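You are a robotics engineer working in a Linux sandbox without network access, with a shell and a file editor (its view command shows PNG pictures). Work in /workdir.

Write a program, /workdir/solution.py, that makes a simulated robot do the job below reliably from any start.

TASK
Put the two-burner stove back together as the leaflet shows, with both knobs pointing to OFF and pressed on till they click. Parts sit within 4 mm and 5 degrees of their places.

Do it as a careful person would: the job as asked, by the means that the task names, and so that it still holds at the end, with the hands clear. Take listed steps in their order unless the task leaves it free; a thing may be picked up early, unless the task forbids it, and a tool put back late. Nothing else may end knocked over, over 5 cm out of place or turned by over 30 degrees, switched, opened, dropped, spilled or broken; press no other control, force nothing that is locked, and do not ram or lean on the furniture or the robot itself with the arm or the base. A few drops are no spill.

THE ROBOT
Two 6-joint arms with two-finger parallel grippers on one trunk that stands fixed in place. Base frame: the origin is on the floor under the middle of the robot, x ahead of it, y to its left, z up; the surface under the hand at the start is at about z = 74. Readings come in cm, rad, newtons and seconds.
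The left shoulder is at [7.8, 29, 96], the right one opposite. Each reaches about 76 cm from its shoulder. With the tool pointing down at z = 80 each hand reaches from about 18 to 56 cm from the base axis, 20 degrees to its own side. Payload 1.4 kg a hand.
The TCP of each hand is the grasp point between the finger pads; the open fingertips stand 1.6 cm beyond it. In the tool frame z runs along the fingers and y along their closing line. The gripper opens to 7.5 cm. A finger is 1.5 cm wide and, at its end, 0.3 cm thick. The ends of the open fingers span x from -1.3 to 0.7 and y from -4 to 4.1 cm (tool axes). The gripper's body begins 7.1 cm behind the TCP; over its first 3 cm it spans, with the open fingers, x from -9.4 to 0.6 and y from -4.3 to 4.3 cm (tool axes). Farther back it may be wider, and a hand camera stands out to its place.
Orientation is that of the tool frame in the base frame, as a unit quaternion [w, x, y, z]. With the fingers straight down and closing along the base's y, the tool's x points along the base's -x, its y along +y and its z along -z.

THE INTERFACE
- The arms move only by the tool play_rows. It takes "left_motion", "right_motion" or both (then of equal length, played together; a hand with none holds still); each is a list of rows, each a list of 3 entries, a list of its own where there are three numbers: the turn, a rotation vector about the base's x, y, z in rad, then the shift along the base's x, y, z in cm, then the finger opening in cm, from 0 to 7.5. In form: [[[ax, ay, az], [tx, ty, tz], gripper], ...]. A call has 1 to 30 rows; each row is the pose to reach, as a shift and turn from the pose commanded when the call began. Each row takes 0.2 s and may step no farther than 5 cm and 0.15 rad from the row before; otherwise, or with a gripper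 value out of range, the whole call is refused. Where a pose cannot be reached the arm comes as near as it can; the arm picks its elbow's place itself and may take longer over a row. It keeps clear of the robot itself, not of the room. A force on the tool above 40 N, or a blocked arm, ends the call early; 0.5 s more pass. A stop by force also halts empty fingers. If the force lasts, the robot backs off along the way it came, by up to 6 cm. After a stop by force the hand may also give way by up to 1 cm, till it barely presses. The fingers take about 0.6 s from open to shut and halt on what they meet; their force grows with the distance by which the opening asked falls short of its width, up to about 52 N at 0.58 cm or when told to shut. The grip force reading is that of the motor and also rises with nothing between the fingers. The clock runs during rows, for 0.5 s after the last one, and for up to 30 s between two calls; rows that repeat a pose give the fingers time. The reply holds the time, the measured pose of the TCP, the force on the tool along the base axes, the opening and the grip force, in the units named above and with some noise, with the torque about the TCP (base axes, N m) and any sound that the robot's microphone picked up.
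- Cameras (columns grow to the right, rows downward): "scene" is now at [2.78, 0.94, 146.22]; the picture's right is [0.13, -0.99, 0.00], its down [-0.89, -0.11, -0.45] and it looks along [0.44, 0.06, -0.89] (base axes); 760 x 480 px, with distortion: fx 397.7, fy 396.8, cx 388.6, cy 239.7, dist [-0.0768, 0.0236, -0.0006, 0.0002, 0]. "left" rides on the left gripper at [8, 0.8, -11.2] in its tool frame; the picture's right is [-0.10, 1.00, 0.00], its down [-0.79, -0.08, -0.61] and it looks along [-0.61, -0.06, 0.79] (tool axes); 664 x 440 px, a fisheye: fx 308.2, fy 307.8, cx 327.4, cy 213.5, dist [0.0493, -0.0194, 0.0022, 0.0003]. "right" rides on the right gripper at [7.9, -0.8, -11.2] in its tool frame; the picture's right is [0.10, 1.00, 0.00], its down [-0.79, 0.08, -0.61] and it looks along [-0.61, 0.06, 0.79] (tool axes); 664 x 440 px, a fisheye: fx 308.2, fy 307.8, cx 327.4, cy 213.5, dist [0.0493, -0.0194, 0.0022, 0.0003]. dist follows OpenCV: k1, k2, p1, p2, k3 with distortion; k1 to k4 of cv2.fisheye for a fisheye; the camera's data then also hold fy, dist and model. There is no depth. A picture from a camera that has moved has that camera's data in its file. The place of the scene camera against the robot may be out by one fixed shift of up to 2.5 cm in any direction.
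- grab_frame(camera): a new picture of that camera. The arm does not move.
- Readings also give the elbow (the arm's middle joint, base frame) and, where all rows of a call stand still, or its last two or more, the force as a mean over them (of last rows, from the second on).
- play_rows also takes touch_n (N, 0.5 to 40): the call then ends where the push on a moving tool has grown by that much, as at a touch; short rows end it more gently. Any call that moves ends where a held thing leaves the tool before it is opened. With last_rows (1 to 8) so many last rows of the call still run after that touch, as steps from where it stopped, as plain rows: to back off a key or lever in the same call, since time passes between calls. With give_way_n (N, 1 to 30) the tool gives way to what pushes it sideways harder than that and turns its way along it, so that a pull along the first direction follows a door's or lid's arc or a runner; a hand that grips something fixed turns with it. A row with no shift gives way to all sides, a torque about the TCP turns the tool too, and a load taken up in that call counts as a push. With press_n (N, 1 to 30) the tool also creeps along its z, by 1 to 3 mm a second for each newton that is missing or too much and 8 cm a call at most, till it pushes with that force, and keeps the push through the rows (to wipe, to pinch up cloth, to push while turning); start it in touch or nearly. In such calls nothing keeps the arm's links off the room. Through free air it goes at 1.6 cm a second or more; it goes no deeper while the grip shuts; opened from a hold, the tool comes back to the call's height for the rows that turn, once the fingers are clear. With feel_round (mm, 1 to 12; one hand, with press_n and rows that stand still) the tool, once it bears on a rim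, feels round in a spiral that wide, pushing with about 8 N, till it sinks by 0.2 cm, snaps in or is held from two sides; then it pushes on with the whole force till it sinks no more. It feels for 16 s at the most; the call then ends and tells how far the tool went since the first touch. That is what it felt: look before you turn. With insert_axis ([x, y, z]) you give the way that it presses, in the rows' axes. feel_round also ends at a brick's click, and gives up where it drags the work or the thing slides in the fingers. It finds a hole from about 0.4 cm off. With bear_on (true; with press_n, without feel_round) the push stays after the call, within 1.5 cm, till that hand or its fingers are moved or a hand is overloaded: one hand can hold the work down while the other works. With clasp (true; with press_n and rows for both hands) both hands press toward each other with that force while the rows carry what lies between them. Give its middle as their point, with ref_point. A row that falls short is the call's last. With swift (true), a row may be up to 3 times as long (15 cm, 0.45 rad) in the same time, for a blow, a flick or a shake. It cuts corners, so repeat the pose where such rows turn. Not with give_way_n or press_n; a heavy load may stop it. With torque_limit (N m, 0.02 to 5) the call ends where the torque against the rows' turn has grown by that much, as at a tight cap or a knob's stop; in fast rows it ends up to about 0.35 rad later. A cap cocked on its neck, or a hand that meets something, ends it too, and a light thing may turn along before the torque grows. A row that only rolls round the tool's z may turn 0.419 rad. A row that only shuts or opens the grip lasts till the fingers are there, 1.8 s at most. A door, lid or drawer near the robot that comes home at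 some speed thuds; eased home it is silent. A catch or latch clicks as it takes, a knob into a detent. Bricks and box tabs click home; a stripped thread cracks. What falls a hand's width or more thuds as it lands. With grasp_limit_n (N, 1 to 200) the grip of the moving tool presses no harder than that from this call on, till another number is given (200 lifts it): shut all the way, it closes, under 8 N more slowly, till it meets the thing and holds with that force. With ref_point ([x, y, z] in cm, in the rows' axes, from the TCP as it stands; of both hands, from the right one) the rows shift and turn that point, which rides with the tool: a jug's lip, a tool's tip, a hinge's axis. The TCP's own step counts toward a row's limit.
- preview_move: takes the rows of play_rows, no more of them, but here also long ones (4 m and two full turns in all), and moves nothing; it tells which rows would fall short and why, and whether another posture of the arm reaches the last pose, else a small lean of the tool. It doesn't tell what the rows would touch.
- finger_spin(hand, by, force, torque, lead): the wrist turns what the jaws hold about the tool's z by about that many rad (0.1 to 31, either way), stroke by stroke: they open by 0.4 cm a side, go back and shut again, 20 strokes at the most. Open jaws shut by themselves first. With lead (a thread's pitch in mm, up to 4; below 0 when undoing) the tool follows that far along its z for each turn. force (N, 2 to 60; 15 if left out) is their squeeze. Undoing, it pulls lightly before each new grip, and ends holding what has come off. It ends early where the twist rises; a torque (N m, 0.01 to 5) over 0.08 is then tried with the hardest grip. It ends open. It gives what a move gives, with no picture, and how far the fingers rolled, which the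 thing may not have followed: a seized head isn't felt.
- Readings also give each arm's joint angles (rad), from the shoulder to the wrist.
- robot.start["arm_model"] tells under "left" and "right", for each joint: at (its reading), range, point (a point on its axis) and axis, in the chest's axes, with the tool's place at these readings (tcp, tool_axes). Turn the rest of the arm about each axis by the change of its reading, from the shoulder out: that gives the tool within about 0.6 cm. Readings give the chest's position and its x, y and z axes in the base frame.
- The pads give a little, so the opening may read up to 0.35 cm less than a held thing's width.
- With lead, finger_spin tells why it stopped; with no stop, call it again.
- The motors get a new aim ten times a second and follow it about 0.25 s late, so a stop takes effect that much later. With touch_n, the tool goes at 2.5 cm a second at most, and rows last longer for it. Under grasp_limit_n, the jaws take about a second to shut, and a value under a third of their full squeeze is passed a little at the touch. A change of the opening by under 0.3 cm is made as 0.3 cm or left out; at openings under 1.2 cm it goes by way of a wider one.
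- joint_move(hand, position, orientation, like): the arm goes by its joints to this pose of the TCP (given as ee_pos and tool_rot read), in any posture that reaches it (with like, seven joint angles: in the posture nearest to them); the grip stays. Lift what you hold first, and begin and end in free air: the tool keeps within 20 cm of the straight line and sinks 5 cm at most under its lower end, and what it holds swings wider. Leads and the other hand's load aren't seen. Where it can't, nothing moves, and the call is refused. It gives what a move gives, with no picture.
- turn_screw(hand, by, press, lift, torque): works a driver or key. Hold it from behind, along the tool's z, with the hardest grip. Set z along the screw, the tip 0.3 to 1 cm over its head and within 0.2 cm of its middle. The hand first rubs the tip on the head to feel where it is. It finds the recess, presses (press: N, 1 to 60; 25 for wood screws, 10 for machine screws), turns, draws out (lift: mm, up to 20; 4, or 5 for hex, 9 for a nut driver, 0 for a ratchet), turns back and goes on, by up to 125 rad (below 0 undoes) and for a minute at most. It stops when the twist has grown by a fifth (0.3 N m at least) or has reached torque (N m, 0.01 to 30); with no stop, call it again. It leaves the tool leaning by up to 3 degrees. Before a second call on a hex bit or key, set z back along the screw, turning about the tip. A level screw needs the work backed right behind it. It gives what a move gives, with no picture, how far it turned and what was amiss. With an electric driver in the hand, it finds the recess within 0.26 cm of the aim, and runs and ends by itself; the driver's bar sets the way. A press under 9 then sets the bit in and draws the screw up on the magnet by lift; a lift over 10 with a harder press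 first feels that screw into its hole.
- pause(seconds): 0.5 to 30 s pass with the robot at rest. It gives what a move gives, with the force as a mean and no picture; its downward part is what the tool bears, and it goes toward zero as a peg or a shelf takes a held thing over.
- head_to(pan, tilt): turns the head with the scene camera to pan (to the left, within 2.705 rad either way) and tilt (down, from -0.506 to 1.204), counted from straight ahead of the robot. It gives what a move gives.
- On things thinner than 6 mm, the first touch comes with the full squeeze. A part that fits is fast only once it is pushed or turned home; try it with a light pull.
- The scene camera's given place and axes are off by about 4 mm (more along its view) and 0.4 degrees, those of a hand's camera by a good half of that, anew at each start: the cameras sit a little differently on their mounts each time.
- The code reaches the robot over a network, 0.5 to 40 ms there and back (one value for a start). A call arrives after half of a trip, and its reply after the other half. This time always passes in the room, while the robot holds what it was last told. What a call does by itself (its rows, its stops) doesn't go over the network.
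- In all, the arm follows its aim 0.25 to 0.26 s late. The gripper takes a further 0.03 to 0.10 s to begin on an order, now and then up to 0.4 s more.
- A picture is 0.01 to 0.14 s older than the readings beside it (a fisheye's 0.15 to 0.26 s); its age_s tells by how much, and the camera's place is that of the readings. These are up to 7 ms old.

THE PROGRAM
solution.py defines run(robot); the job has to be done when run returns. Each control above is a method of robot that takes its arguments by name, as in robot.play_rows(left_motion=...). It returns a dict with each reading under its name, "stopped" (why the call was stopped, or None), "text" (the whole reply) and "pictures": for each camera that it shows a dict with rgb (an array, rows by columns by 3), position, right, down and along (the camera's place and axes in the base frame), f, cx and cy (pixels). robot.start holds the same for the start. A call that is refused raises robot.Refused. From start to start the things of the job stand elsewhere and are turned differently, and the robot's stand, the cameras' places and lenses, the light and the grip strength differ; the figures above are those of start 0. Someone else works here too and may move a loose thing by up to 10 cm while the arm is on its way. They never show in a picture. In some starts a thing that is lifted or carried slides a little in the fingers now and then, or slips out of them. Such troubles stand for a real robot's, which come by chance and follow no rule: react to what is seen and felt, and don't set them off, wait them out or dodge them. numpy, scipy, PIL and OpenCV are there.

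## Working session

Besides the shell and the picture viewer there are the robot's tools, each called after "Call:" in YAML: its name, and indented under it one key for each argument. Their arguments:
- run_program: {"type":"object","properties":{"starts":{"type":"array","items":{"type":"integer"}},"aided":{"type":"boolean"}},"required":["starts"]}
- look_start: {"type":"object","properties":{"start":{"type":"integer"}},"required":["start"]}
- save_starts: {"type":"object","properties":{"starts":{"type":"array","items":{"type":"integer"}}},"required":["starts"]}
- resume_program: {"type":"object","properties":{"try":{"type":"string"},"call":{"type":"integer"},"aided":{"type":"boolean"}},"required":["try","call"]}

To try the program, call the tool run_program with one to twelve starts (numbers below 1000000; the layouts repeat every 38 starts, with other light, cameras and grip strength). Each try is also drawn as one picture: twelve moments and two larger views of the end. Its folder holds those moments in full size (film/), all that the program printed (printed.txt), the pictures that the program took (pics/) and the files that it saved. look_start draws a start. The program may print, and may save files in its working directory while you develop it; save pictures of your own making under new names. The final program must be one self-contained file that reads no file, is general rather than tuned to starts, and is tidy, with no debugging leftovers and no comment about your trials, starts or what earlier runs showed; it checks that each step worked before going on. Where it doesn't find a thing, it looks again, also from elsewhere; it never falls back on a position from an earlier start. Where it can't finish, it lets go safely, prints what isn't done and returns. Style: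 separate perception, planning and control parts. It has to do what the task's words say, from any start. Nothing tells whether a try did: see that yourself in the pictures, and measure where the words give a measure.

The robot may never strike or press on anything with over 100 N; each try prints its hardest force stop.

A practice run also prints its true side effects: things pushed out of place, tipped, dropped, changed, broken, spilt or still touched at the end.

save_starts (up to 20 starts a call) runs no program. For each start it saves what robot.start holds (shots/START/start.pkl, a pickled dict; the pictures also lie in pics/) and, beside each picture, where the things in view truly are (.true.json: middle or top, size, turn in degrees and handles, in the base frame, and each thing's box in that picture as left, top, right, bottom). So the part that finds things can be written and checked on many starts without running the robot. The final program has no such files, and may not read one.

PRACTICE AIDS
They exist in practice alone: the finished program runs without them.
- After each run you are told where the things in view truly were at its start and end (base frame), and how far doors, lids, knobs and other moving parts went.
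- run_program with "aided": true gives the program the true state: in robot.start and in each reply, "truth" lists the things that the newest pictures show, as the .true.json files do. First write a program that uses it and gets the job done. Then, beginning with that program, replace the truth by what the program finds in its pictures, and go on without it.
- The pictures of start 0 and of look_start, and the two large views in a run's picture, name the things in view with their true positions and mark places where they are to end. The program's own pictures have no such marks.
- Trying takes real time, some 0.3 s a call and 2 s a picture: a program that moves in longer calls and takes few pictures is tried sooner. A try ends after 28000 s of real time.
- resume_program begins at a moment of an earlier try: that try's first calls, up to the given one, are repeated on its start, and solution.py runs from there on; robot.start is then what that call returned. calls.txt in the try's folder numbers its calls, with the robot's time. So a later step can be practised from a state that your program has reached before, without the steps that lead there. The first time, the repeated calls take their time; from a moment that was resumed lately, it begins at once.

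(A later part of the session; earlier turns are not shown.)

```bash
cd /workdir/dev; cat src/6_task.py
```

```text
# ======================================================================================
# The task
# ======================================================================================

TRIAL_OFFSETS = np.array([(0, 0), (0, 0), (0, 0), (0.2, 0), (-0.2, 0), (0, 0.2), (0, -0.2)])
ATTEMPTS = 20
# For the left hand, over the stove: x, y, height, and yaw and tilt in degrees.
VIEWPOINTS = (-8, 12, 14, -15, 0), (-5, 6, 11, -10, 20), (-6, 16, 11, -75, 0), (-8, 6, 11, 25, 0)


class Unfinished(Exception):
    """The job can't be taken any further."""


@dataclass
class Load:
    part: Part
    leg: Leg
    held: np.ndarray            # the part's pose in the tool's frame
    origin: np.ndarray          # where it can be put back

    @property
    def grasp(self):
        return self.leg.grasp


def facing_like(shape, frame, wanted):
    """A part's pose, turned about its own axis as near to a wanted yaw as its symmetry allows."""
    miss = wrapped(yaw_of(wanted) - yaw_of(frame))
    return frame @ upright((0, 0, 0), miss - (wrapped(miss, shape.period) if shape.period else 0))


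class Job:
    def __init__(self, robot):
        self.link = Link(robot)
        self.arms = {hand: Arm(self.link, hand) for hand in SIDE}
        self.world = self.planner = self.working = self.load = None

    def run(self):
        for arm in self.arms.values():
            self.park(arm)
        self.map_table()
        for hand in SIDE:
            self.calibrate(hand)
        for part in self.world.parts:
            self.install(part)
        for part in self.doubtful_parts():
            part.seated = False
            self.install(part)

    # ---- getting about

    def park(self, arm):
        """Lift a hand and swing it aside, out of the other's way and the scene camera's view."""
        spot = np.array([13, 48 * SIDE[arm.hand], 99])
        end = pose(spot, tool_rotation(bearing(arm.hand, spot)))
        for height in (95, 99, 103, 99):
            with suppress(Setback):
                arm.play(sum(arch(arm.hand, [arm.reading, end], height), []))
                return
            with suppress(Setback):
                arm.play([in_the_open(arm.hand, arm.reading)], pace=0.5)
        raise Unfinished(f"the {arm.hand} arm is blocked")

    def take_turn(self, hand):
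        if self.working not in (None, hand):
            self.park(self.arms[self.working])
        self.working = hand
        return self.arms.get(hand)

    def travel(self, arm, end):
        points, load = gripper_points(arm.opening, arm.opening), self.load if arm.hand == self.working else None
        if load is not None:
            points = np.vstack([points, carried(load.held, underside_points(load.part.shape))])
        aims = self.planner.path(arm.hand, arm.tool, end, points)
        if aims is None:
            raise Setback("no clear way for the hand")
        arm.play(aims, pace=1.0 if load is None else 0.7)

    # ---- looking from above

    def scene_view(self, pan):
        self.take_turn(None)
        self.link.call("head_to", pan=pan, tilt=1.0)
        return self.link.view("scene")

    def map_table(self):
        for pan in (0.0, 0.25, -0.25):
            view = self.scene_view(pan)
            stove = find_stove_from_above(view)
            if stove.score > 0.5:
                break
        else:
            raise Unfinished("the stove isn't in sight")
        world = self.world = World(levelled(stove.pose))
        view.camera = world.stove @ inv(stove.pose) @ view.camera
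        world.fixtures["leaflet"] = LEAFLET, find_leaflet(view, world.stove)
        find_trays(view, world)
        survey(view, world, world.parts)
        self.planner = Planner(world, {hand: arm.calibration for hand, arm in self.arms.items()})

    def placed_scene_view(self, pan):
        """A scene picture whose camera is placed by the stove, unless the stove itself has moved."""
        view, world = self.scene_view(pan), self.world
        stove = fit(view, world.assembly(), world.stove, spread(0.4, 0.4, 0.5, 0.5))
        note("scene", pan, stove.score, gap(world.stove, stove.pose) * KK)
        if stove.score > 0.4:
            view.camera = world.stove @ inv(stove.pose) @ view.camera
        elif (stove := find_stove_from_above(view)).score > 0.45:
            world.move_stove(upright(np.r_[stove.pose[:2, 3], world.stove[2, 3]], yaw_of(stove.pose)))
        return view

    def look_over_table(self, pan=0.0, known=None):
        """Find the trays and the loose parts anew, but for one whose place is known."""
        view, world = self.placed_scene_view(pan), self.world
        find_trays(view, world)
        survey(view, world, [part for part in world.parts if not (part.seated or part.home or part is known)])

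    def doubtful_parts(self):
        """Those uppermost parts that the scene camera doesn't show in their places."""
        view, world = self.placed_scene_view(0.0), self.world
        covered = [part.base for part in world.parts]
        return [part for part in world.parts if part not in covered and not shows_in_place(view, world, part)]

    # ---- looking from a hand

    def calibrate(self, hand):
        """Look at the stove from several postures to learn where the hand truly is."""
        sightings = 0
        for _ in range(3):
            arm = self.take_turn(hand)
            for viewpoint in VIEWPOINTS:
                self.go_to_viewpoint(arm, *viewpoint)
                sightings += self.sight_stove(arm, arm.look(calibrate_mount=not sightings))
            if sightings >= 2:
                return
            self.look_over_table()
        raise Unfinished(f"the {hand} hand's camera doesn't find the stove")

    def go_to_viewpoint(self, arm, x, y, height, yaw, tilt):
        sign = SIDE[arm.hand]
        spot, rotation = carried(self.world.stove, (x, sign * y, height)), tool_rotation(sign * yaw * DEG, tilt * DEG)
        inward = (arm_base(arm.hand) - spot) * (1, 1, 0)
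        tools = [pose(spot + share * inward, rotation) for share in (0, 0.1, 0.2, 0.3)]
        costs = [round(min(self.planner.reach_cost(arm.hand, tool), 99) / 2) for tool in tools]
        with suppress(Setback):
            self.travel(arm, tools[np.argmin(costs)])

    def sight_stove(self, arm, view):
        """Correct an arm that may be far out by the bare stove. Returns whether the stove was recognised."""
        known = self.world.stove
        stove = fit(view, alone(STOVE), known, arm.doubt, pivot=arm.tool[:3, 3], reaches=(3, 2),
                    start=find_stove_from_hand(view, known).pose)
        note("calibrate", arm.hand, stove.score, gap(arm.tool, known @ inv(stove.pose) @ arm.tool) * KK)
        if stove.score > 0.55:
            arm.correct(view, known @ inv(stove.pose), stove.covariance)
        return stove.score > 0.55

    def register(self, arm, view, part, place):
        """Correct the arm and its view by the stove, its pans and what a part, now at place, is to rest on."""
        world = self.world
        marks = [other for other in world.parts if other is part.base or other.shape is PAN and other.seated]
        landmarks = alone(STOVE) + [(other.shape, inv(world.stove) @ other.pose) for other in marks]
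        blockers = [(other.shape, other.pose) for other in world.parts
                    if other.pose is not None and other not in (part, *marks)] + [(part.shape, place)]
        stove = fit_from_around(view, landmarks, world.stove, arm.doubt, blockers, arm.tool[:3, 3],
                                enough=0.6, sizes=(2,))
        note("  stove", gap(arm.tool, world.stove @ inv(stove.pose) @ arm.tool) * KK, stove.score, stove.seen)
        if stove.score > 0.45:
            arm.correct(view, world.stove @ inv(stove.pose), stove.covariance)
        return stove.score > 0.45

    def watch_load(self, arm, over_stove=True):
        """Measure how the held part sits in the fingers. Returns whether the stove was recognised."""
        view, tool, load = arm.look(), arm.tool, self.load
        seen = follow_held(view, load.part.shape, tool @ load.held, load.grasp.doubt(tool), tool)
        if seen is None or not load.grasp.holds(arm.width):
            raise Setback("it doesn't sit in the fingers as it should")
        load.held = inv(tool) @ seen
        if not self.planner.can_finish(load.leg, load.part, load.held):
            raise Setback("it has turned too far in the fingers")
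        return over_stove and self.register(arm, view, load.part, seen)

    def locate(self, part, hint):
        """Look for a part till it shows: near a hint with a hand, from above, then everywhere with the hands."""
        spots = [carried(self.world.stove, (x, y, 0)) for x, y in ((22, -38), (-3, -42), (0, 0), (-3, 42), (22, 38))]
        yaws = 0.0, 0.6, -0.6
        looks = [partial(self.look_from_hand, part, hint, yaw) for yaw in yaws if hint is not None]
        looks += [partial(self.look_over_table, pan) for pan in (0.0, 0.5, -0.5)]
        looks += [partial(self.look_from_hand, part, spot, yaw) for yaw, spot in product(yaws, spots)]
        for look in looks:
            with suppress(Setback):
                look()
            if part.pose is not None:
                return
        raise Unfinished(f"the {part.name} isn't in sight")

    def look_from_hand(self, part, spot, yaw):
        arm = self.take_turn("left" if spot[1] > 0 else "right")
        spot, heading = np.r_[spot[:2], self.world.floor_at(spot)], bearing(arm.hand, spot) + yaw
        arm.opening = 7.5
        tool = pose(spot + turn(UP * heading) @ (-9, 0, 15), tool_rotation(heading, 20 * DEG))
        self.travel(arm, within_reach(arm.hand, tool))
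        part.pose = find_part(arm.look(), self.world, part, spot, 20)

    # ---- one part

    def install(self, part):
        hint = None
        for attempt in range(ATTEMPTS):
            if part.pose is None:
                self.locate(part, hint)
            leg = self.planner.next_leg(part)
            if leg is None:
                note("no route for", part.name, part.pose[:3, 3])
                hint, part.pose = part.pose[:3, 3], None
                continue
            note("==", part.name, leg.hand, "final" if leg.final else "slide" if leg.sliding else "rest", "cost", leg.cost, "tilt", np.arccos(-leg.grasp.tool[2, 2]) / DEG, "w", leg.grasp.width, leg.grasp.shove, "yaws", yaw_of(leg.source) / DEG, yaw_of(leg.target) / DEG)
            arm, leg.tolerance = self.take_turn(leg.hand), min(leg.tolerance + 0.4 * attempt, 2.5)
            try:
                if self.approach(arm, part, leg):
                    self.move(arm, part, leg)
                elif apart(part.pose, leg.source) > 3:
                    self.look_over_table(known=part)        # its neighbours may have moved with it
                elif attempt > 2:
                    self.planner.shun(leg)
                hint = leg.target[:3, 3]
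            except Setback as reason:
                note("SETBACK", str(reason)[:80], arm.width)
                self.planner.shun(leg)
                arm, part.upset = self.arms[self.working], True
                hint = (leg.source if self.load is None else arm.tool @ self.load.held)[:3, 3]
                self.recover(arm)
                self.look_over_table()
            if part.seated:
                return
        raise Unfinished(f"the {part.name} can't be brought to its place")

    def approach(self, arm, part, leg):
        """Bring the open fingers up to a part. Returns False if the leg doesn't suit what shows there."""
        shape, grasp, world = part.shape, leg.grasp, self.world
        arm.opening = grasp.opening
        self.travel(arm, raised(leg.source @ grasp.clear, 4))
        view = arm.look()
        if part.home and self.register(arm, view, part, part.pose) and self.accept(view, part):
            return False
        seen = find_part(view, world, part, part.pose[:3, 3])
        if self.as_planned(part, seen, leg) and part.shape is shape:
            arm.settle(part.pose @ grasp.clear, grasp.run_up(part.pose), 0.3)
            view = arm.look()
            seen = follow_part(view, shape, part.pose, spread(2, 5, 0.3, 0.3), world.things(without=part), 0.8)
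            if seen is None or part.upset:
                found = find_part(view, world, part, part.pose[:3, 3])
                seen = seen if found is None else found
            return self.as_planned(part, seen, leg) and part.shape is shape
        return False

    def as_planned(self, part, seen, leg):
        """Note where a part was seen. Returns whether the leg can still take it from there."""
        if seen is None:
            self.world.misses.append((part.shape, part.pose))
            part.pose, part.home = None, False
            raise Setback("it isn't where it was")
        part.pose = facing_like(part.shape, as_it_lies(seen), leg.source)
        note("  seen", gap(leg.source, part.pose) * KK)
        return self.planner.still_suits(leg, part)

    def move(self, arm, part, leg):
        arm.settle(part.pose @ leg.grasp.clear, leg.grasp.run_up(part.pose), 0.15)
        arm.follow([part.pose @ leg.grasp.entry], pace=0.16, touch_n=12)
        note("  at it", gap(part.pose @ leg.grasp.entry, arm.tool) * KK)
        part.home = False
        if leg.sliding:
            self.slide(arm, part, pose((leg.target - leg.source)[:3, 3]))
        else:
            self.pick(arm, part, leg)
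            self.put(self.hand_over(arm, part, leg.target) if leg.handing_over else arm)

    @staticmethod
    def slide(arm, part, shift):
        """Draw a part along with the fingertips pressed lightly on its top."""
        part.pose = shift @ part.pose
        arm.play([arm.aim] * 10 + [shift @ arm.aim], pace=0.1, press_n=4, insert_axis=[0, 0, -1])
        arm.lift(3, pace=0.4)

    def pick(self, arm, part, leg):
        origin, grasp = part.pose, leg.grasp
        arm.grip(0)
        note("  grip", "width", arm.width, grasp.width)
        if not grasp.holds(arm.width):
            raise Setback("the fingers have missed it")
        self.load, part.pose = Load(part, leg, grasp.held, origin @ pose(AHEAD * grasp.shove)), None
        arm.lift(3)
        self.watch_load(arm, over_stove=False)
        note("  in hand", gap(origin, origin @ grasp.tool @ self.load.held) * KK)

    def hand_over(self, giver, part, meeting):
        """Right an overturned part by passing it to the other hand. Returns that arm."""
        self.travel(giver, meeting @ inv(self.load.held))
        self.watch_load(giver, over_stove=False)
        taker, shape = self.arms[OTHER[giver.hand]], OTHER_WAY_UP[part.shape]
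        leg = self.planner.taking_over(taker.hand, part, giver.tool @ self.load.held)
        if leg is None:
            raise Setback("there is no room to set it down")
        try:
            self.take_from_air(taker, shape, leg.grasp, leg.source)
        except Setback:
            self.let_go(taker)
            self.park(taker)
            raise
        part.shape, self.load = shape, Load(part, leg, leg.grasp.held, leg.target)
        self.let_go(giver)
        self.take_turn(taker.hand)
        return taker

    def take_from_air(self, arm, shape, grasp, place):
        arm.opening = grasp.opening
        self.travel(arm, place @ raised(grasp.clear, 3))
        for back in (1, 0, 0):
            sighting = fit_from_around(arm.look(), alone(shape), place, spread(3, 3, 0.6, 0.6))
            note("  offered", gap(place, sighting.pose) * KK, sighting.score)
            if sighting.score > 0.35:
                place = pose(sighting.pose[:3, 3], place[:3, :3])
            arm.settle(place @ raised(grasp.clear, back), grasp.run_up(place), 0.15)
        arm.follow([place @ grasp.tool], pace=0.16, touch_n=12)
        arm.grip(0)
        note("  taken", arm.width, grasp.width)
        if not grasp.holds(arm.width):
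            raise Setback("the other hand has missed it")

    @staticmethod
    def let_go(arm, way_back=4):
        with suppress(Setback):
            arm.grip(7.5)
            arm.play([within_reach(arm.hand, arm.aim @ pose(-way_back * UP))], pace=0.4)

    def put(self, arm):
        """Carry the held part to its target on the stove, let go of it and look at it."""
        part, goal = self.load.part, self.load.leg.target
        if self.load.leg.final:
            part.home = self.seat(arm, goal)
        else:
            self.carry_over(arm, goal)
            self.watch_load(arm)
            self.set_down(arm, goal)
        self.release(arm, goal)
        view = arm.look()
        self.register(arm, view, part, goal)
        if not self.accept(view, part):
            part.pose = find_part(view, self.world, part, goal[:3, 3])

    def accept(self, view, part):
        """Take a part as seated if it went home and the picture agrees."""
        seen = see_seated(view, self.world, part) if part.home else None
        if seen is not None:
            part.pose, part.seated = seen, True
        return part.seated

    def line_up(self, arm, goal):
        """Bring the held part to a pose, by sight. Returns whether the stove was recognised."""
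        recognised = False
        for _ in range(3):
            arm.settle(goal @ inv(self.load.held))
            recognised |= self.watch_load(arm)
            miss = gap(arm.tool @ self.load.held, goal)
            note("  servo", miss * KK)
            if norm(miss[3:5]) < 0.13 and abs(miss[5]) < 0.4 and norm(miss[:3]) < 2.5 * DEG:
                break
        return recognised

    def seat(self, arm, goal):
        """Carry the held part over its seat and lower it in. Returns whether it went home."""
        load, plunge, drift = self.load, self.load.part.plunge, np.zeros(2)
        hover, down = plunge + 0.55, max(0.5 * plunge, 0.3)
        self.travel(arm, raised(goal @ inv(load.held), hover + LOOK_HEIGHT))
        recognised = self.watch_load(arm)
        for trial in TRIAL_OFFSETS:
            offset = trial - drift
            if not (self.line_up(arm, pose(np.r_[offset, hover]) @ goal) or recognised):
                raise Setback("the stove isn't where it was")
            self.link.sounds.clear()
            arm.follow([pose(np.r_[offset, -0.15]) @ goal @ inv(load.held)], pace=0.16, touch_n=12)
            miss = self.way_left(arm, goal)
            if down <= miss[2] < 0.9 * plunge and norm(miss[:2] - offset) < 0.45:     # caught on its way in
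                arm.play([pose(np.r_[miss[:2] - offset, -miss[2] - 0.15]) @ arm.aim], pace=0.16, touch_n=12)
                miss = self.way_left(arm, goal)
            if miss[2] < down:
                return load.part.shape is not KNOB or self.press_on(arm)
            drift = np.clip(drift + 0.6 * (miss[:2] - trial), -0.4, 0.4)
            arm.lift(hover + 0.5, pace=0.3)
        raise Setback("it doesn't go down")

    def way_left(self, arm, goal):
        """Where the held part shows, as a shift from its goal."""
        self.watch_load(arm)
        note("  down", gap(goal, arm.tool @ self.load.held) * KK, self.link.readings[arm.hand + "_contact_force"])
        return gap(goal, arm.tool @ self.load.held)[3:]

    def press_on(self, arm):
        """Push a knob down its stem and ease off again. Returns whether it clicked."""
        for force in (20, 26, 30):
            if not self.link.clicked:
                arm.press(force)
        arm.press(4)
        return self.link.clicked

    def carry_over(self, arm, place):
        self.travel(arm, raised(place, 3) @ inv(self.load.grasp.held))

    def set_down(self, arm, place):
        """Stand the held part on a level surface, which rights it if it has turned in the fingers."""
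        tool = place @ inv(self.load.grasp.held)
        arm.settle(raised(tool, 1.0), tolerance=0.3)
        arm.follow([raised(tool, -0.3)], pace=0.16, touch_n=12)

    def release(self, arm, place):
        load, self.load = self.load, None
        load.part.pose = place
        if load.grasp.lift[2] > 0:
            arm.follow([raised(arm.tool, load.grasp.lift[2])])
        arm.grip(min(load.grasp.opening, arm.width + 1.4))
        arm.play([within_reach(arm.hand, pose(place[:3, :3] @ load.grasp.way_out) @ arm.aim)], pace=0.4)
        arm.lift(3, pace=0.4)

    def recover(self, arm):
        """After a setback: put what is still held back, or else down where it is, and draw away."""
        load = self.load
        if self.is_holding(arm):
            with suppress(Setback):
                arm.lift(2, pace=0.4)
                self.carry_over(arm, load.origin)
                self.set_down(arm, load.origin)
                self.release(arm, load.origin)
                return
        if self.is_holding(arm):
            point = (arm.tool @ load.held)[:3, 3]
            with suppress(Setback):
                arm.play([raised(arm.aim, self.world.floor_at(point) - point[2])], pace=0.16, touch_n=12)
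        self.load = None
        with suppress(Setback):
            arm.grip(max(arm.opening, arm.width + 1.4))
            arm.play([within_reach(arm.hand, arm.aim @ pose(-2 * UP))], pace=0.4)
        with suppress(Setback):
            arm.lift(3)

    def is_holding(self, arm):
        return self.load is not None and arm.width > self.load.grasp.width / 2


def run(robot):
    job = Job(robot)
    try:
        job.run()
    except (Unfinished, Setback) as reason:
        parts = parts_in_order() if job.world is None else job.world.parts
        print(f"Stopped: {reason}. Not in place:", ", ".join(part.name for part in parts if not part.seated))
    with suppress(Unfinished):
        job.take_turn(None)
```

```bash
cd /workdir/dev; cat src/5_control.py; cat src/2_perception.py | head -330
```

```text
# ======================================================================================
# Control
# ======================================================================================

class Setback(Exception):
    """A step went wrong in a way that another attempt may mend."""


class Link:
    """Calls the robot and keeps its newest readings."""

    def __init__(self, robot):
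        self.robot, self.readings, self.sounds = robot, robot.start, []

    def call(self, name, **arguments):
        try:
            reply = getattr(self.robot, name)(**arguments)
        except self.robot.Refused as refusal:
            raise Setback(refusal) from refusal
        if "left_ee_pos" in reply:
            self.readings = reply
        if reply.get("heard"):
            self.sounds.append(str(reply["heard"]))
        return reply

    @property
    def clicked(self):
        return any(word in sound for sound in self.sounds for word in ("snap", "click"))

    def view(self, camera):
        return View(self.call("grab_frame", camera=camera)["pictures"][camera])


class Arm:
    """Moves one tool to poses in the room and takes pictures with its camera."""
    ROW_SHIFT, ROW_TURN, ROWS = 3.0, 0.13, 30
    MOST_SAG = np.repeat([5 * DEG, 2.0], 3)

    def __init__(self, link, hand):
        self.link, self.hand = link, hand
        self.calibration = Calibration(hand)
        self.mount_error = np.eye(4)
        self.aim, self.opening = self.reading, min(self.width, 7.5)
        self.sag = np.zeros(6)      # how far from its aim the tool comes to rest

    @property
    def reading(self):
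        w, x, y, z = self.link.readings[self.hand + "_tool_rot"]
        return pose(self.link.readings[self.hand + "_ee_pos"], Rotation.from_quat([x, y, z, w]).as_matrix())

    @property
    def tool(self):
        return self.calibration.true_pose(self.reading)

    @property
    def doubt(self):
        return self.calibration.doubt(self.reading)

    @property
    def width(self):
        return self.link.readings[self.hand + "_gripper_width"]

    def play(self, aims, pace=1.0, **options):
        """Lead the aim through poses as the arm reads them. Returns whether a touch ended the move."""
        rows, last = [], self.aim
        for aim in aims:
            step = gap(last, aim)
            count = int(max(norm(step[:3]) / self.ROW_TURN, norm(step[3:]) / self.ROW_SHIFT) / pace) + 1
            rows += [nudged(last, step * (index + 1) / count) for index in range(count)]
            last = aim
        for first in range(0, len(rows), self.ROWS):
            batch = rows[first:first + self.ROWS]
            motion = [[step[:3].tolist(), step[3:].tolist(), float(self.opening)]
                      for step in (gap(self.aim, row) for row in batch)]
            reply = self.link.call("play_rows", **{self.hand + "_motion": motion}, **options)
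            stop = reply["stopped"] or "out of reach" * ("out of reach" in reply["text"])
            self.aim = self.reading if stop else batch[-1]
            if stop and "by as much as was asked" in stop:
                return True
            if stop:
                raise Setback(stop)
        return False

    def follow(self, tools, **options):
        return self.play([nudged(self.calibration.reading_for(tool), -self.sag) for tool in tools], **options)

    def settle(self, tool, run_up=1.8 * UP, tolerance=0.08):
        """Come slowly to a pose along one line, and again, till the sag on that line is allowed for."""
        for share in (0.9, 0.6, 0.5, 0.5, 0.4):
            self.follow([pose(run_up * rest) @ tool for rest in (1, 1, 0.75, 0.5, 0.25, 0)])
            if gap(self.aim, self.reading)[5] > 0.7:
                raise Setback("something holds the hand up")
            miss = gap(tool, self.tool)
            self.sag = np.clip(self.sag + share * miss, -self.MOST_SAG, self.MOST_SAG)
            if norm(miss[3:5]) < tolerance and abs(miss[5]) < 0.25 and norm(miss[:3]) < 1 * DEG:
                return

    def lift(self, height, **options):
        self.play([within_reach(self.hand, raised(self.aim, height * share)) for share in (0.33, 0.66, 1)], **options)

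    def press(self, force):
        self.play([self.aim] * 10, press_n=force, insert_axis=[0, 0, -1])

    def grip(self, opening, **options):
        self.opening = float(np.clip(opening, 0, 7.5))
        self.play([self.aim], **options)

    def come_to_rest(self):
        for _ in range(5):
            before = self.reading
            self.link.call("pause", seconds=0.5)
            if norm(gap(before, self.reading)[3:]) < 0.15:
                return

    def look(self, calibrate_mount=False):
        """A picture from the hand, placed in the room as well as the calibration allows."""
        self.come_to_rest()                         # the picture is older than the readings
        view, fingers = self.link.view(self.hand), Fingers(self.width)
        view.camera = inv(self.reading) @ view.camera
        if calibrate_mount:
            sighting = fit(view, alone(fingers), np.eye(4), spread(0.15, 0.15, 0.2, 0.2), pivot=view.eye)
            if sighting.score > 0.7:
                self.mount_error = inv(sighting.pose)
        view.camera = self.mount_error @ view.camera
        for hull in fingers.hulls():
            view.leave_out(hull)
        view.camera = self.tool @ view.camera
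        return view

    def correct(self, view, correction, doubt_left):
        """Take in that the newest view, and the tool with it, truly lies elsewhere."""
        self.calibration.learn(self.reading, correction @ self.tool, doubt_left)
        view.camera = correction @ view.camera


# ======================================================================================
# Perception
# ======================================================================================

GAMMA = 2.2
HELD_RIM_BIAS = 0.13        # seen from above between the fingers, a socket shows this much too far off
LEAST_SCORE = {PAN: 0.45, SUPPORT: 0.6, KNOB: 0.5, CAP["left"]: 0.5, CAP["right"]: 0.5}


def sample(image, pixels):
    u, v = pixels[..., 0].astype(np.float32), pixels[..., 1].astype(np.float32)
    return cv2.remap(image, u, v, cv2.INTER_LINEAR, borderMode=cv2.BORDER_REPLICATE)


class View:
    """One picture with its lens and the camera's pose."""

    def __init__(self, picture):
        rgb = picture["rgb"].astype(np.float32)
        self.image = cv2.GaussianBlur(rgb, (0, 0), 0.7)
        self.light = cv2.GaussianBlur(255 * (rgb / 255) ** GAMMA, (0, 0), 0.6)
        self.focal = np.array([picture["f"], picture.get("fy", picture["f"])])
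        self.centre = np.array([picture["cx"], picture["cy"]])
        self.distortion = np.array(picture.get("dist", np.zeros(5)), float)
        self.fisheye = picture.get("model") == "fisheye"
        axes = np.array([picture["right"], picture["down"], picture["along"]], float).T
        self.camera = pose(picture["position"], Rotation.from_matrix(axes).as_matrix())
        self.usable = np.zeros(rgb.shape[:2], np.uint8)
        self.usable[3:-3, 3:-3] = 1
        if self.fisheye:
            v, u = np.indices(self.usable.shape)
            self.usable[np.hypot(u - self.centre[0], v - self.centre[1]) > 1.07 * self.focal[0]] = 0

    @property
    def eye(self):
        return self.camera[:3, 3]

    def project(self, points):
        x, y, z = np.moveaxis((points - self.eye) @ self.camera[:3, :3], -1, 0)
        k = self.distortion
        if self.fisheye:
            radius = np.hypot(x, y) + 1e-9
            angle = np.arctan2(radius, z)
            scale = angle * np.polyval(np.r_[k[3::-1], 1], np.minimum(angle ** 2, 2.5)) / radius
            return np.stack([x * scale, y * scale], -1) * self.focal + self.centre
        x, y = x / np.maximum(z, 1e-3), y / np.maximum(z, 1e-3)
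        square = np.minimum(x * x + y * y, 2.5)
        scale = np.polyval([k[4], k[1], k[0], 1], square) + 2 * (k[2] * y + k[3] * x)
        return np.stack([x * scale + k[3] * square, y * scale + k[2] * square], -1) * self.focal + self.centre

    def shows(self, pixels):
        u, v = np.moveaxis(np.clip(np.round(pixels), 0, np.array(self.usable.shape[::-1]) - 1).astype(int), -1, 0)
        return self.usable[v, u] > 0

    def leave_out(self, corners, margin=4):
        """Ignore the part of the picture that a convex body covers."""
        rim = np.vstack([corners + (np.roll(corners, 1, 0) - corners) * share for share in (0, 0.33, 0.66)])
        hull = cv2.convexHull(self.project(rim).round().astype(np.int32))
        cv2.fillConvexPoly(self.usable, hull, 0)
        cv2.polylines(self.usable, [hull], True, 0, 2 * margin + 1)


@dataclass
class Sighting:
    pose: np.ndarray
    score: float = 0.0          # share of the visible outline that lies on edges in the picture
    seen: float = 0.0           # share of the outline that is visible
    covariance: np.ndarray = None
    shading: float = 0.0        # the score of those edges alone whose darker side is known

    def merit(self):
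        return self.score * min(1, 2 * self.seen)


def visible_outline(view, frame, bodies, blockers):
    """The visible outline of bodies, given as (shape, pose in frame), and its share of the whole."""
    placed = [(shape, frame @ local) for shape, local in bodies]
    pieces, total = [], 0.0
    for index, (shape, place) in enumerate(placed):
        rows = shape.outline(carried(inv(place), view.eye))
        points = carried(place, rows[:, :3])
        keep = view.shows(view.project(points))
        for other, other_place in placed[:index] + placed[index + 1:] + list(blockers):
            local, eye = carried(inv(other_place), points), carried(inv(other_place), view.eye)
            for solid in other.solids[:1] if other is STOVE else other.solids:
                keep &= ~solid.hides(local, eye, 0.1)
        local = bodies[index][1]
        total += rows[:, 10].sum()
        pieces.append(np.c_[carried(local, rows[:, :3]), rows[:, 3:6] @ local[:3, :3].T,
                            rows[:, 6:9] @ local[:3, :3].T, rows[:, 9:]][keep])
    rows = np.vstack(pieces)
    return rows, rows[:, 10].sum() / total


def edges_near(view, rows, frame, reach):
    """Along each row's normal in the picture: where edges lie (px) and how clear they are."""
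    pixels = view.project(carried(frame, rows[:, :3]))
    tangent = view.project(carried(frame, rows[:, :3] + 0.02 * rows[:, 3:6])) - pixels
    tangent /= norm(tangent, axis=1, keepdims=True) + 1e-9
    outward = view.project(carried(frame, rows[:, :3] + 0.02 * rows[:, 6:9])) - pixels
    normal = tangent[:, ::-1] * (1, -1)
    normal *= np.where((outward * normal).sum(1) < 0, -1, 1)[:, None]
    steps = np.arange(-reach - 3, reach + 4.0)
    across = pixels[:, None] + steps[:, None] * normal[:, None]
    profile = np.mean([sample(view.light, across + s * tangent[:, None]) for s in (-1, 0, 1)], axis=0)
    slope = (profile[:, 2:] - profile[:, :-2]) / 2
    size = np.sqrt((slope ** 2).mean(2))
    before, here, after = size[:, :-2], size[:, 1:-1], size[:, 2:]
    peak = (here >= before) & (here > after) & (slope[:, 1:-1].sum(2) * rows[:, 9, None] >= 0)
    offset = steps[2:-2] + np.where(peak, 0.5 * (before - after) / np.minimum(before - 2 * here + after, -1e-6), 0)
    grey = (profile[:, 2:-2].mean(2) / 255 + 1e-4) ** (1 / GAMMA)
    contrast = here / (GAMMA * grey ** (GAMMA - 1)) / (7.6 * grey + 1.5)
    return pixels, normal, offset, np.where(peak & (contrast > 0.5), contrast ** 2 / (1 + contrast ** 2), 0)


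def fit(view, bodies, guess, doubt, blockers=(), pivot=None, reaches=(8, 5, 3, 2, 2), start=None):
    """Move rigidly joined bodies from a guessed pose till their outline lies on the picture's edges.

    doubt is the guess's covariance: three turns about the pivot, then three shifts.
    """
    pivot = guess[:3, 3] if pivot is None else pivot
    prior, frame = inv(doubt), guess if start is None else start
    step = np.r_[turn_of(frame @ inv(guess)), carried(frame @ inv(guess), pivot) - pivot]
    for reach in reaches:
        rows, seen = visible_outline(view, frame, bodies, blockers)
        if len(rows) < 10:
            return Sighting(guess)
        origin, normal, offset, clarity = edges_near(view, rows, frame, reach)
        for width in reach * np.array([0.6, 0.45, 0.35]):
            points = carried(frame, rows[:, :3])
            pixels = view.project(points)
            by_shift = np.stack([((view.project(points + 0.01 * axis) - pixels) * normal).sum(1) / 0.01
                                 for axis in np.eye(3)], 1)
            jacobian = np.c_[np.cross(points - pivot - step[3:], by_shift), by_shift]
            misses = offset - ((pixels - origin) * normal).sum(1)[:, None]
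            matches = clarity * np.exp(-0.5 * (misses / width) ** 2)
            best = np.arange(len(rows)), matches.argmax(1)
            weight = matches[best] * rows[:, 10]
            weighted = jacobian.T * weight / (2 * width) ** 2
            information = weighted @ jacobian + prior
            step = step + np.linalg.solve(information, weighted @ misses[best] - prior @ step)
            frame = pose(pivot + step[3:], turn(step[:3])) @ pose(-pivot) @ guess
    shaded = rows[:, 9] != 0
    shading = weight[shaded].sum() / max(shaded.sum(), 1)
    return Sighting(frame, weight.sum() / rows[:, 10].sum(), seen, inv(information), shading)


def fit_from_around(view, bodies, guess, doubt, blockers=(), pivot=None, enough=0.7, sizes=(1,)):
    """Like fit, but also from starts to each side of the guess, unless one is good enough."""
    pivot = guess[:3, 3] if pivot is None else pivot
    best, steps = Sighting(guess), np.linalg.cholesky(doubt).T
    for step in np.vstack([np.zeros(6)] + [sign * size * steps for size in sizes for sign in (1, -1)]):
        start = pose(pivot + step[3:], turn(step[:3])) @ pose(-pivot) @ guess
        sighting = fit(view, bodies, start, doubt, blockers, pivot, (12, 8, 5, 3, 2, 2))
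        best = max(best, sighting, key=lambda option: option.score)
        if best.score > enough:
            break
    return fit(view, bodies, guess, doubt, blockers, pivot, (2, 2), best.pose) if best.score else best


def spread(lean, yaw, shift, rise):
    """A covariance from how far a pose may be out, in degrees and cm."""
    return np.diag([lean * DEG, lean * DEG, yaw * DEG, shift, shift, rise]) ** 2


def alone(shape):
    return [(shape, np.eye(4))]


class TopView:
    """The picture laid onto level planes over a patch of the table, for a search by templates."""

    def __init__(self, view, centre, half, cell):
        self.view, self.cell, self.planes = view, cell, {}
        self.layer = 0.2 if view.fisheye else 0.7       # a low camera needs the planes closer together
        self.grid = np.stack(np.meshgrid(*(c + np.arange(-h, h, cell) for c, h in zip(centre, half)),
                                         indexing="ij"), -1)

    def edges(self, height):
        """Edge direction, as cosine and sine of the doubled angle, weighted by clarity."""
        if height not in self.planes:
            pixels = self.view.project(np.dstack([self.grid, np.full(self.grid.shape[:2], height)]))
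            top = sample(self.view.image, pixels)
            dx, dy = cv2.Sobel(top, -1, 0, 1) / 8, cv2.Sobel(top, -1, 1, 0) / 8
            usable = cv2.erode(self.view.shows(pixels).astype(np.uint8), np.ones((3, 3), np.uint8))
            scale = usable / ((dx * dx + dy * dy).mean(2) + (0.03 * top.mean(2) + 1.5) ** 2)
            self.planes[height] = (dx * dx - dy * dy).mean(2) * scale, (2 * dx * dy).mean(2) * scale
        return self.planes[height]

    def match(self, rows, floor, yaw):
        """How well the level edges among the rows match with their origin at each cell."""
        rows = rows[np.abs(rows[:, 5]) < 0.5]
        rotation, layers = turn(UP * yaw), np.round((floor + rows[:, 2]) / self.layer)
        cells = np.round((rows[:, :3] @ rotation.T)[:, :2] / self.cell).astype(int)
        tangent = rows[:, 3:6] @ rotation.T
        angle, size, score = 2 * np.arctan2(tangent[:, 0], -tangent[:, 1]), np.abs(cells).max(0), 0
        for layer in np.unique(layers):
            share = rows[:, 10] * (layers == layer) / rows[:, 10].sum()
            for plane, wave in zip(self.edges(self.layer * layer), (np.cos, np.sin)):
                kernel = np.zeros(2 * size + 1, np.float32)
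                np.add.at(kernel, tuple((cells + size).T), wave(angle) * share)
                score = score + cv2.filter2D(plane, -1, kernel, borderType=cv2.BORDER_CONSTANT)
        return score

    def candidates(self, shape, floor, yaws, count):
        """The upright poses of a shape that match best, as (match, pose)."""
        rows = shape.outline(UP * 100)
        scores = np.array([self.match(rows, floor, yaw) for yaw in yaws])
        best, found, clear = scores.max(0), [], int(1.5 / self.cell)
        for _ in range(count):
            i, j = np.unravel_index(best.argmax(), best.shape)
            found.append((best[i, j], upright(np.r_[self.grid[i, j], floor], yaws[scores[:, i, j].argmax()])))
            cv2.circle(best, (int(j), int(i)), clear, -1, -1)
        return found


def surface_colour(view, shape, frame):
    """The middling colour of a round part's top, or None if too little of it shows."""
    height = {PAN: 0.1, KNOB: 0.72}.get(shape, shape.height - 0.2)
    points = np.vstack([circle(height, shape.radius * share) for share in (0.5, 0.7)])[:, :3]
    pixels = view.project(carried(frame, points))
    pixels = pixels[view.shows(pixels)]
    return np.median(sample(view.image, pixels[None])[0], axis=0) + 1 if len(pixels) > 5 else None


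def colour_mismatch(view, shape, frame, grey=None):
    """How unlike its kind a small part's colour is; grey is a drip pan's colour to the same camera."""
    if shape in (PAN, SUPPORT):
        return 0.0
    colour = surface_colour(view, shape, frame)
    if colour is None or ((colour[0] - colour[2]) / colour.sum() > 0.14) != (shape.colour is BRASS):
        return 2.0
    if grey is None:
        return 0.0
    miss = np.log(colour / grey / shape.colour)
    return norm(miss - miss.mean()) * (0.4 if shape.colour is BRASS else 1) + max(abs(miss.mean()) - 0.25, 0)


def trial_yaws(shape):
    return np.arange(0, shape.period, (4 if shape is SUPPORT else 15) * DEG) if shape.period else np.zeros(1)


def find_stove_from_hand(view, expected):
    """The stove in a hand camera's picture while that camera's pose may be out by several degrees and cm."""
    given, best, yaws = view.camera, Sighting(expected), yaw_of(expected) + np.arange(-6, 7, 1.5) * DEG
    for leans, rises in (((-3, 0, 3), (0,)), ((-5, -2.5, 0, 2.5, 5), (-1.7, 0, 1.7))):
        found = []
        for roll, pitch, rise in product(leans, leans, rises):
            view.camera = nudged(given, np.array([roll * DEG, pitch * DEG, 0, 0, 0, rise]))
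            top = TopView(view, expected[:2, 3], STOVE.HALF + 9, 0.3)
            found += [(match, given @ inv(view.camera) @ guess)
                      for match, guess in top.candidates(STOVE, expected[2, 3], yaws, 1)]
        view.camera = given
        for _, guess in sorted(found, key=lambda candidate: -candidate[0])[:5]:
            sighting = fit(view, alone(STOVE), guess, spread(3, 2, 1, 2), reaches=(14, 10, 7, 5, 3, 2, 2))
            best = max(best, sighting, key=lambda option: option.score)
        if best.score > 0.6:
            break
    return best


def find_stove_from_above(view):
    """The stove in the scene camera's picture."""
    top = TopView(view, (45, 0), (40, 50), 0.35)
    found = [candidate for height in (78, 80, 82)
             for candidate in top.candidates(STOVE, height, np.arange(-16, 17, 2) * DEG, 2)]
    found.sort(key=lambda candidate: -candidate[0])
    return max((fit(view, alone(STOVE), guess, spread(0.4, 2, 1, 2)) for _, guess in found[:3]),
               key=lambda sighting: sighting.score)


def find_leaflet(view, stove):
    stand = raised(stove, LEAFLET.STAND - STOVE.HEIGHT)
    guesses = [stand @ upright((x, y, 0), yaw * DEG) for x, y, yaw in product(range(15, 28, 2), (-3, 3), (-6, 0, 6))]
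    return max((fit(view, alone(LEAFLET), guess, spread(0.1, 3, 2, 0.1), [(STOVE, stove)], reaches=(12, 6, 3, 2))
                for guess in guesses), key=lambda sighting: sighting.score).pose


def find_trays(view, world):
    """Note the trays that show to either side of the stove among the world's fixtures."""
    stove = world.stove
    for side, sign in SIDE.items():
        top = TopView(view, stove[:2, 3] + (3, 43 * sign), (34, 30), 0.35)
        found = top.candidates(TRAY, stove[2, 3] - STOVE.HEIGHT, np.arange(-16, 17, 2) * DEG, 3)
        guesses = [guess for _, guess in found + [last for name, last in world.fixtures.items() if name == side]]
        tray = max((fit(view, alone(TRAY), guess, spread(0.2, 3, 1, 0.1), [(STOVE, stove)]) for guess in guesses),
                   key=Sighting.merit)
        note("tray", side, tray.score, tray.seen, tray.pose[:3, 3], yaw_of(tray.pose) / DEG)
        if tray.score > 0.5:
            world.fixtures[side] = TRAY, levelled(tray.pose)


@dataclass(eq=False)
class Part:
    name: str
    shape: object
    side: str                   # of the burner or stem that it belongs to
    seat: np.ndarray            # its place in the stove's frame
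    plunge: float               # how far it sinks into or round what takes it
    base: "Part" = None         # the part that it rests on
    pose: np.ndarray = None     # where it was last seen; None if unknown or in a hand
    home: bool = False          # it was felt or heard to go all the way down at its seat
    seated: bool = False        # and was seen to stay there
    upset: bool = False         # something went wrong with it, so it may lie either way up


def parts_in_order():
    """The twelve parts, step by step as the leaflet shows them."""
    stacks = []
    for side, size in (("left", "large"), ("right", "small")):
        def on_burner(height):
            return pose(np.r_[STOVE.BURNER[side], height])
        cup = Part(f"{size} burner cup", CUP[side], side, on_burner(0.23), 0.95)
        ring = Part(f"{size} flame ring", RING[side], side, on_burner(1.67), 0.6, cup)
        stacks.append([Part(f"{side} drip pan", PAN, side, on_burner(0), 1.2), cup, ring,
                       Part(f"{size} burner cap", CAP[side], side, on_burner(2.85), 0.45, ring),
                       Part(f"{side} pan support", SUPPORT, side, on_burner(0), 1.2),
                       Part(f"{side} knob", KNOB, side, pose(np.r_[STOVE.STEM[side], 0.18]), 1.2)])
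    return [part for step in zip(*stacks) for part in step]


@dataclass
class World:
    """What is known of the table, in the frame of the scene camera's first picture, levelled."""
    stove: np.ndarray
    fixtures: dict = field(default_factory=dict)        # (shape, pose) of the leaflet and each side's tray
    parts: list = field(default_factory=parts_in_order)
    misses: list = field(default_factory=list)          # (shape, pose) that a close look didn't bear out
    grey: np.ndarray = None                             # a drip pan's colour to the scene camera, off the stove
```

```bash
cd /workdir/dev; sed -n 330,530p src/2_perception.py
```

```text
    def floor_at(self, point):
        """The height of the stove's top, a tray's floor or the table under a point."""
        def covers(shape, frame):
            return (np.abs(carried(inv(frame), np.r_[point[:2], 0])[:2]) < shape.HALF).all()
        if covers(STOVE, self.stove):
            return self.stove[2, 3]
        on_tray = any(covers(shape, frame) for shape, frame in self.fixtures.values() if shape is TRAY)
        return self.stove[2, 3] - STOVE.HEIGHT + TRAY.FLOOR * on_tray

    def on_burner(self, frame):
        return any(apart(self.stove @ pose(np.r_[burner, 0]), frame) < 2.5 for burner in STOVE.BURNER.values())

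    def things(self, without=None):
        return [(STOVE, self.stove)] + [(part.shape, part.pose) for part in self.parts
                                        if part.pose is not None and part is not without]

    def assembly(self, without=None):
        """The stove and what sits on it, in the stove's frame."""
        return alone(STOVE) + [(part.shape, inv(self.stove) @ part.pose) for part in self.parts
                               if part.seated and part is not without]

    def move_stove(self, frame):
        for part in self.parts:
            if part.seated:
                part.pose = frame @ inv(self.stove) @ part.pose
        self.stove = frame

    def place_for(self, part):
        """Where a part is to go, in the stove's frame: midway between its seat and what it rests on."""
        place = part.seat.copy()
        if part.base is not None:
            place[:2, 3] += 0.6 * (inv(self.stove) @ part.base.pose - part.base.seat)[:2, 3]
        return place

    def rivals(self, part, frame):
        """The other parts that are believed to be where this one shows."""
        return [other for other in self.parts if other.pose is not None and other is not part
                and apart(other.pose, frame) < (1.0 if other.seated and other.shape is not part.shape else 3.0)]

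    def has_seated_along(self, eye, point):
        """Whether the line of sight to a point passes through the middle of a seated part's top."""
        sight = (point - eye) / norm(point - eye)
        return any(norm(np.cross(carried(part.pose, UP * part.shape.height) - eye, sight)) < 0.6
                   for part in self.parts if part.seated and isinstance(part.shape, (Socket, Cap)))

    def is_free_for(self, part, frame, beyond_doubt=False):
        """Whether a sighting could be this part, rather than a print on the leaflet or another thing."""
        for shape, place in self.fixtures.values():
            x, y, _ = carried(inv(place), frame[:3, 3])
            if shape is LEAFLET and x > 0 and abs(y) < LEAFLET.HALF + 0.2 * x:
                return False
        return all(beyond_doubt and not other.seated for other in self.rivals(part, frame))


def spots_in(view, top, world, parts, last):
    """The places where any of the parts may show in a scene picture, each as {shape: (worth, pose)}."""
    floors = (world.stove[2, 3] - STOVE.HEIGHT + TRAY.FLOOR, world.stove[2, 3])
    spots = []
    for shape in dict.fromkeys(part.shape for part in parts):
        known = [last[part] for part in parts if part.shape is shape and part in last]
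        guesses = [guess for floor in floors for _, guess in top.candidates(shape, floor, trial_yaws(shape), 12)
                   if abs(world.floor_at(guess[:3, 3]) - floor) < 1 and not world.on_burner(guess)]
        for guess in known + [guess for guess in guesses if world.is_free_for(parts[0], guess)]:
            sighting = fit(view, alone(shape), guess, spread(2, 8, 0.4, 0.2), reaches=(3, 2, 2))
            worth = (sighting.score - LEAST_SCORE.get(shape, 0.3)
                     + 0.08 * any(apart(frame, sighting.pose) < 1.5 for frame in known)
                     - 0.2 * sum(other is shape and apart(frame, sighting.pose) < 2 for other, frame in world.misses)
                     - 0.5 * colour_mismatch(view, shape, sighting.pose, world.grey))
            if worth > 0:
                spot = next((spot for spot in spots for _, frame in spot.values()
                             if apart(frame, sighting.pose) < max(shape.radius, 3)), None)
                if spot is None:
                    spots.append(spot := {})
                if worth > spot.get(shape, (0,))[0]:
                    spot[shape] = worth, sighting.pose
    return spots


def survey(view, world, wanted):
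    """Look for the wanted parts in a scene picture. One that doesn't show elsewhere keeps its last pose."""
    top = TopView(view, world.stove[:2, 3] + (6, 0), (44, 78), 0.2)
    last = {part: part.pose for part in wanted if part.pose is not None}
    for part in wanted:
        part.pose = None
    for group in ([PAN], [SUPPORT], [*RING.values(), *CAP.values(), *CUP.values(), KNOB]):
        parts = [part for part in wanted if part.shape in group]
        spots = spots_in(view, top, world, parts, last)
        worths = np.zeros((len(parts), len(spots)))
        for (i, part), (j, spot) in product(enumerate(parts), enumerate(spots)):
            if part.shape in spot:
                worth, frame = spot[part.shape]
                worths[i, j] = 1 + worth - 1e-4 * apart(last.get(part, world.stove @ part.seat), frame)
        for i, j in zip(*linear_sum_assignment(worths, maximize=True)):
            if worths[i, j] > 0:
                frame = spots[j][parts[i].shape][1]
                note("survey", parts[i].name, frame[:2, 3], worths[i, j] - 1, np.sort(worths[i])[::-1][:4] - 1)
                parts[i].pose = upright(np.r_[frame[:2, 3], world.floor_at(frame[:3, 3])], yaw_of(frame))
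        if world.grey is None:
            greys = [surface_colour(view, PAN, part.pose) for part in parts
                     if part.shape is PAN and part.pose is not None]
            world.grey = np.mean(greys, axis=0) if greys and all(grey is not None for grey in greys) else None
    for part, frame in last.items():
        if part.pose is None or apart(part.pose, frame) < 1.5:
            part.pose = frame


def as_it_lies(frame):
    """A part's pose, levelled unless it clearly leans."""
    return frame if lean_of(frame) > 4.5 * DEG else levelled(frame)


def find_part(view, world, part, around, half=13):
    """A part's pose within half of a point in a hand camera's picture, or None. Notes which way up it lies."""
    shapes = {part.shape, OTHER_WAY_UP.get(part.shape, part.shape)} if part.upset else {part.shape}
    found = {shape: seen for shape in shapes if (seen := search(view, world, part, shape, around, half)) is not None}
    if not found:
        return None
    part.shape = min(found, key=lambda shape: norm(found[shape][:3, 3] - around) - 2 * isinstance(shape, Overturned))
    seen = found[part.shape]
    if norm(seen[:3, 3] - around) > 1.2:
        for other in world.rivals(part, seen):
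            other.pose = None
    return as_it_lies(seen)


def search(view, world, part, shape, around, half):
    """The pose in which a shape shows that could be this part, or None."""
    blockers = world.things(without=part)
    top, table = TopView(view, around[:2], np.full(2, half + shape.radius), 0.15), world.stove[2, 3] - STOVE.HEIGHT
    near, everywhere = around[2] + np.array([0, 0.7, -0.6]), table + np.array([0.3, 1.5, 6.2, 7.2, 8.2])
    last = upright(around) if part.pose is None else part.pose
    leaning = [last] + [nudged(levelled(last), np.r_[axis * 20 * DEG, 0.5 * UP])
                        for axis in (AHEAD, -AHEAD, ACROSS, -ACROSS)]
    for floors, lean, starts in ((near, 4, []), (near, 15, leaning), (everywhere, 4, [])):
        doubt = spread(lean, 8, 0.6, 0.5)
        guesses = [guess for floor in floors for _, guess in top.candidates(shape, floor, trial_yaws(shape), 3)]
        sightings = [fit(view, alone(shape), guess, doubt, blockers) for guess in guesses]
        sightings += [fit(view, alone(shape), start, doubt, blockers, reaches=(16, 12, 8, 5, 3, 2, 2))
                      for start in starts]
        for sighting in sorted(sightings, key=Sighting.merit, reverse=True)[:4]:
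            sighting = fit_from_around(view, alone(shape), sighting.pose, doubt, blockers, enough=0.55)
            point = sighting.pose[:3, 3]
            note("  candidate", part.name, type(shape).__name__, point, sighting.score, sighting.seen, lean_of(sighting.pose) / DEG, sighting.shading)
            edge_on = sighting.pose[:3, 2] @ (view.eye - point) < 0.25 * norm(view.eye - point)
            if convincing(view, shape, sighting) and not edge_on and -1.2 < point[2] - world.floor_at(point) < 4.5:
                if norm(point - around) < 1.2 or (
                        sighting.merit() > LEAST_SCORE.get(shape, 0.45) + 0.13
                        and world.is_free_for(part, sighting.pose, beyond_doubt=sighting.score > 0.7)
                        and not world.has_seated_along(view.eye, carried(sighting.pose, UP * shape.height))):
                    return sighting.pose
    return None


def convincing(view, shape, sighting, strictness=1.0):
    return (sighting.score > strictness * LEAST_SCORE.get(shape, 0.45) and sighting.seen > 0.3
            and (sighting.shading > 0.5 or not isinstance(shape, Overturned))
            and colour_mismatch(view, shape, sighting.pose) < 0.5)


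def follow_part(view, shape, expected, doubt, blockers, strictness=1.0):
    """A part close to where it is expected; None if it isn't there."""
    sighting = fit_from_around(view, alone(shape), expected, doubt, blockers, sizes=(1, 2))
    note("  follow", type(shape).__name__, gap(expected, sighting.pose) * KK, sighting.score, sighting.seen)
    return sighting.pose if convincing(view, shape, sighting, strictness) else None


def follow_held(view, shape, expected, doubt, tool):
    """A held part's pose: the expected one if it shows only faintly, None if it doesn't show."""
    sight = (expected[:3, 3] - view.eye) / norm(expected[:3, 3] - view.eye)
    bias = pose(np.r_[sight[:2] / norm(sight[:2]), 0] * -sight[2] * HELD_RIM_BIAS * isinstance(shape, Socket))
    sighting = fit_from_around(view, alone(shape), bias @ expected, doubt, pivot=tool[:3, 3], sizes=(1, 2))
    note("  follow", type(shape).__name__, gap(bias @ expected, sighting.pose) * KK, sighting.score, sighting.seen)
    if convincing(view, shape, sighting):
        return inv(bias) @ sighting.pose
    return expected if sighting.score > 0.67 * LEAST_SCORE.get(shape, 0.45) else None


def see_seated(view, world, part):
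    """A part's pose if a hand camera's picture agrees with its being in its seat, else None."""
    seat = world.stove @ part.seat
    seen = follow_part(view, part.shape, seat, spread(3, 3, 0.3, 0.05), world.things(without=part))
    if seen is None:
        return None
    miss = gap(seat, seen)
    note("  seat", part.name, miss * KK)
    askew = part.shape.period and abs(miss[2]) > 4 * DEG
    return seen if norm(miss[3:5]) < 0.38 and norm(miss[:2]) < 4.5 * DEG and not askew else None


def shows_in_place(view, world, part):
    """Whether a scene picture shows a part where it is known to be."""
    blockers = world.things(without=part)
    sighting = fit(view, alone(part.shape), part.pose, spread(2, 3, 0.3, 0.05), blockers, reaches=(3, 2, 2))
    note("  final", part.name, sighting.score, sighting.seen, gap(part.pose, sighting.pose) * KK)
    return sighting.score > 0.3 and apart(sighting.pose, part.pose) < 0.6
```

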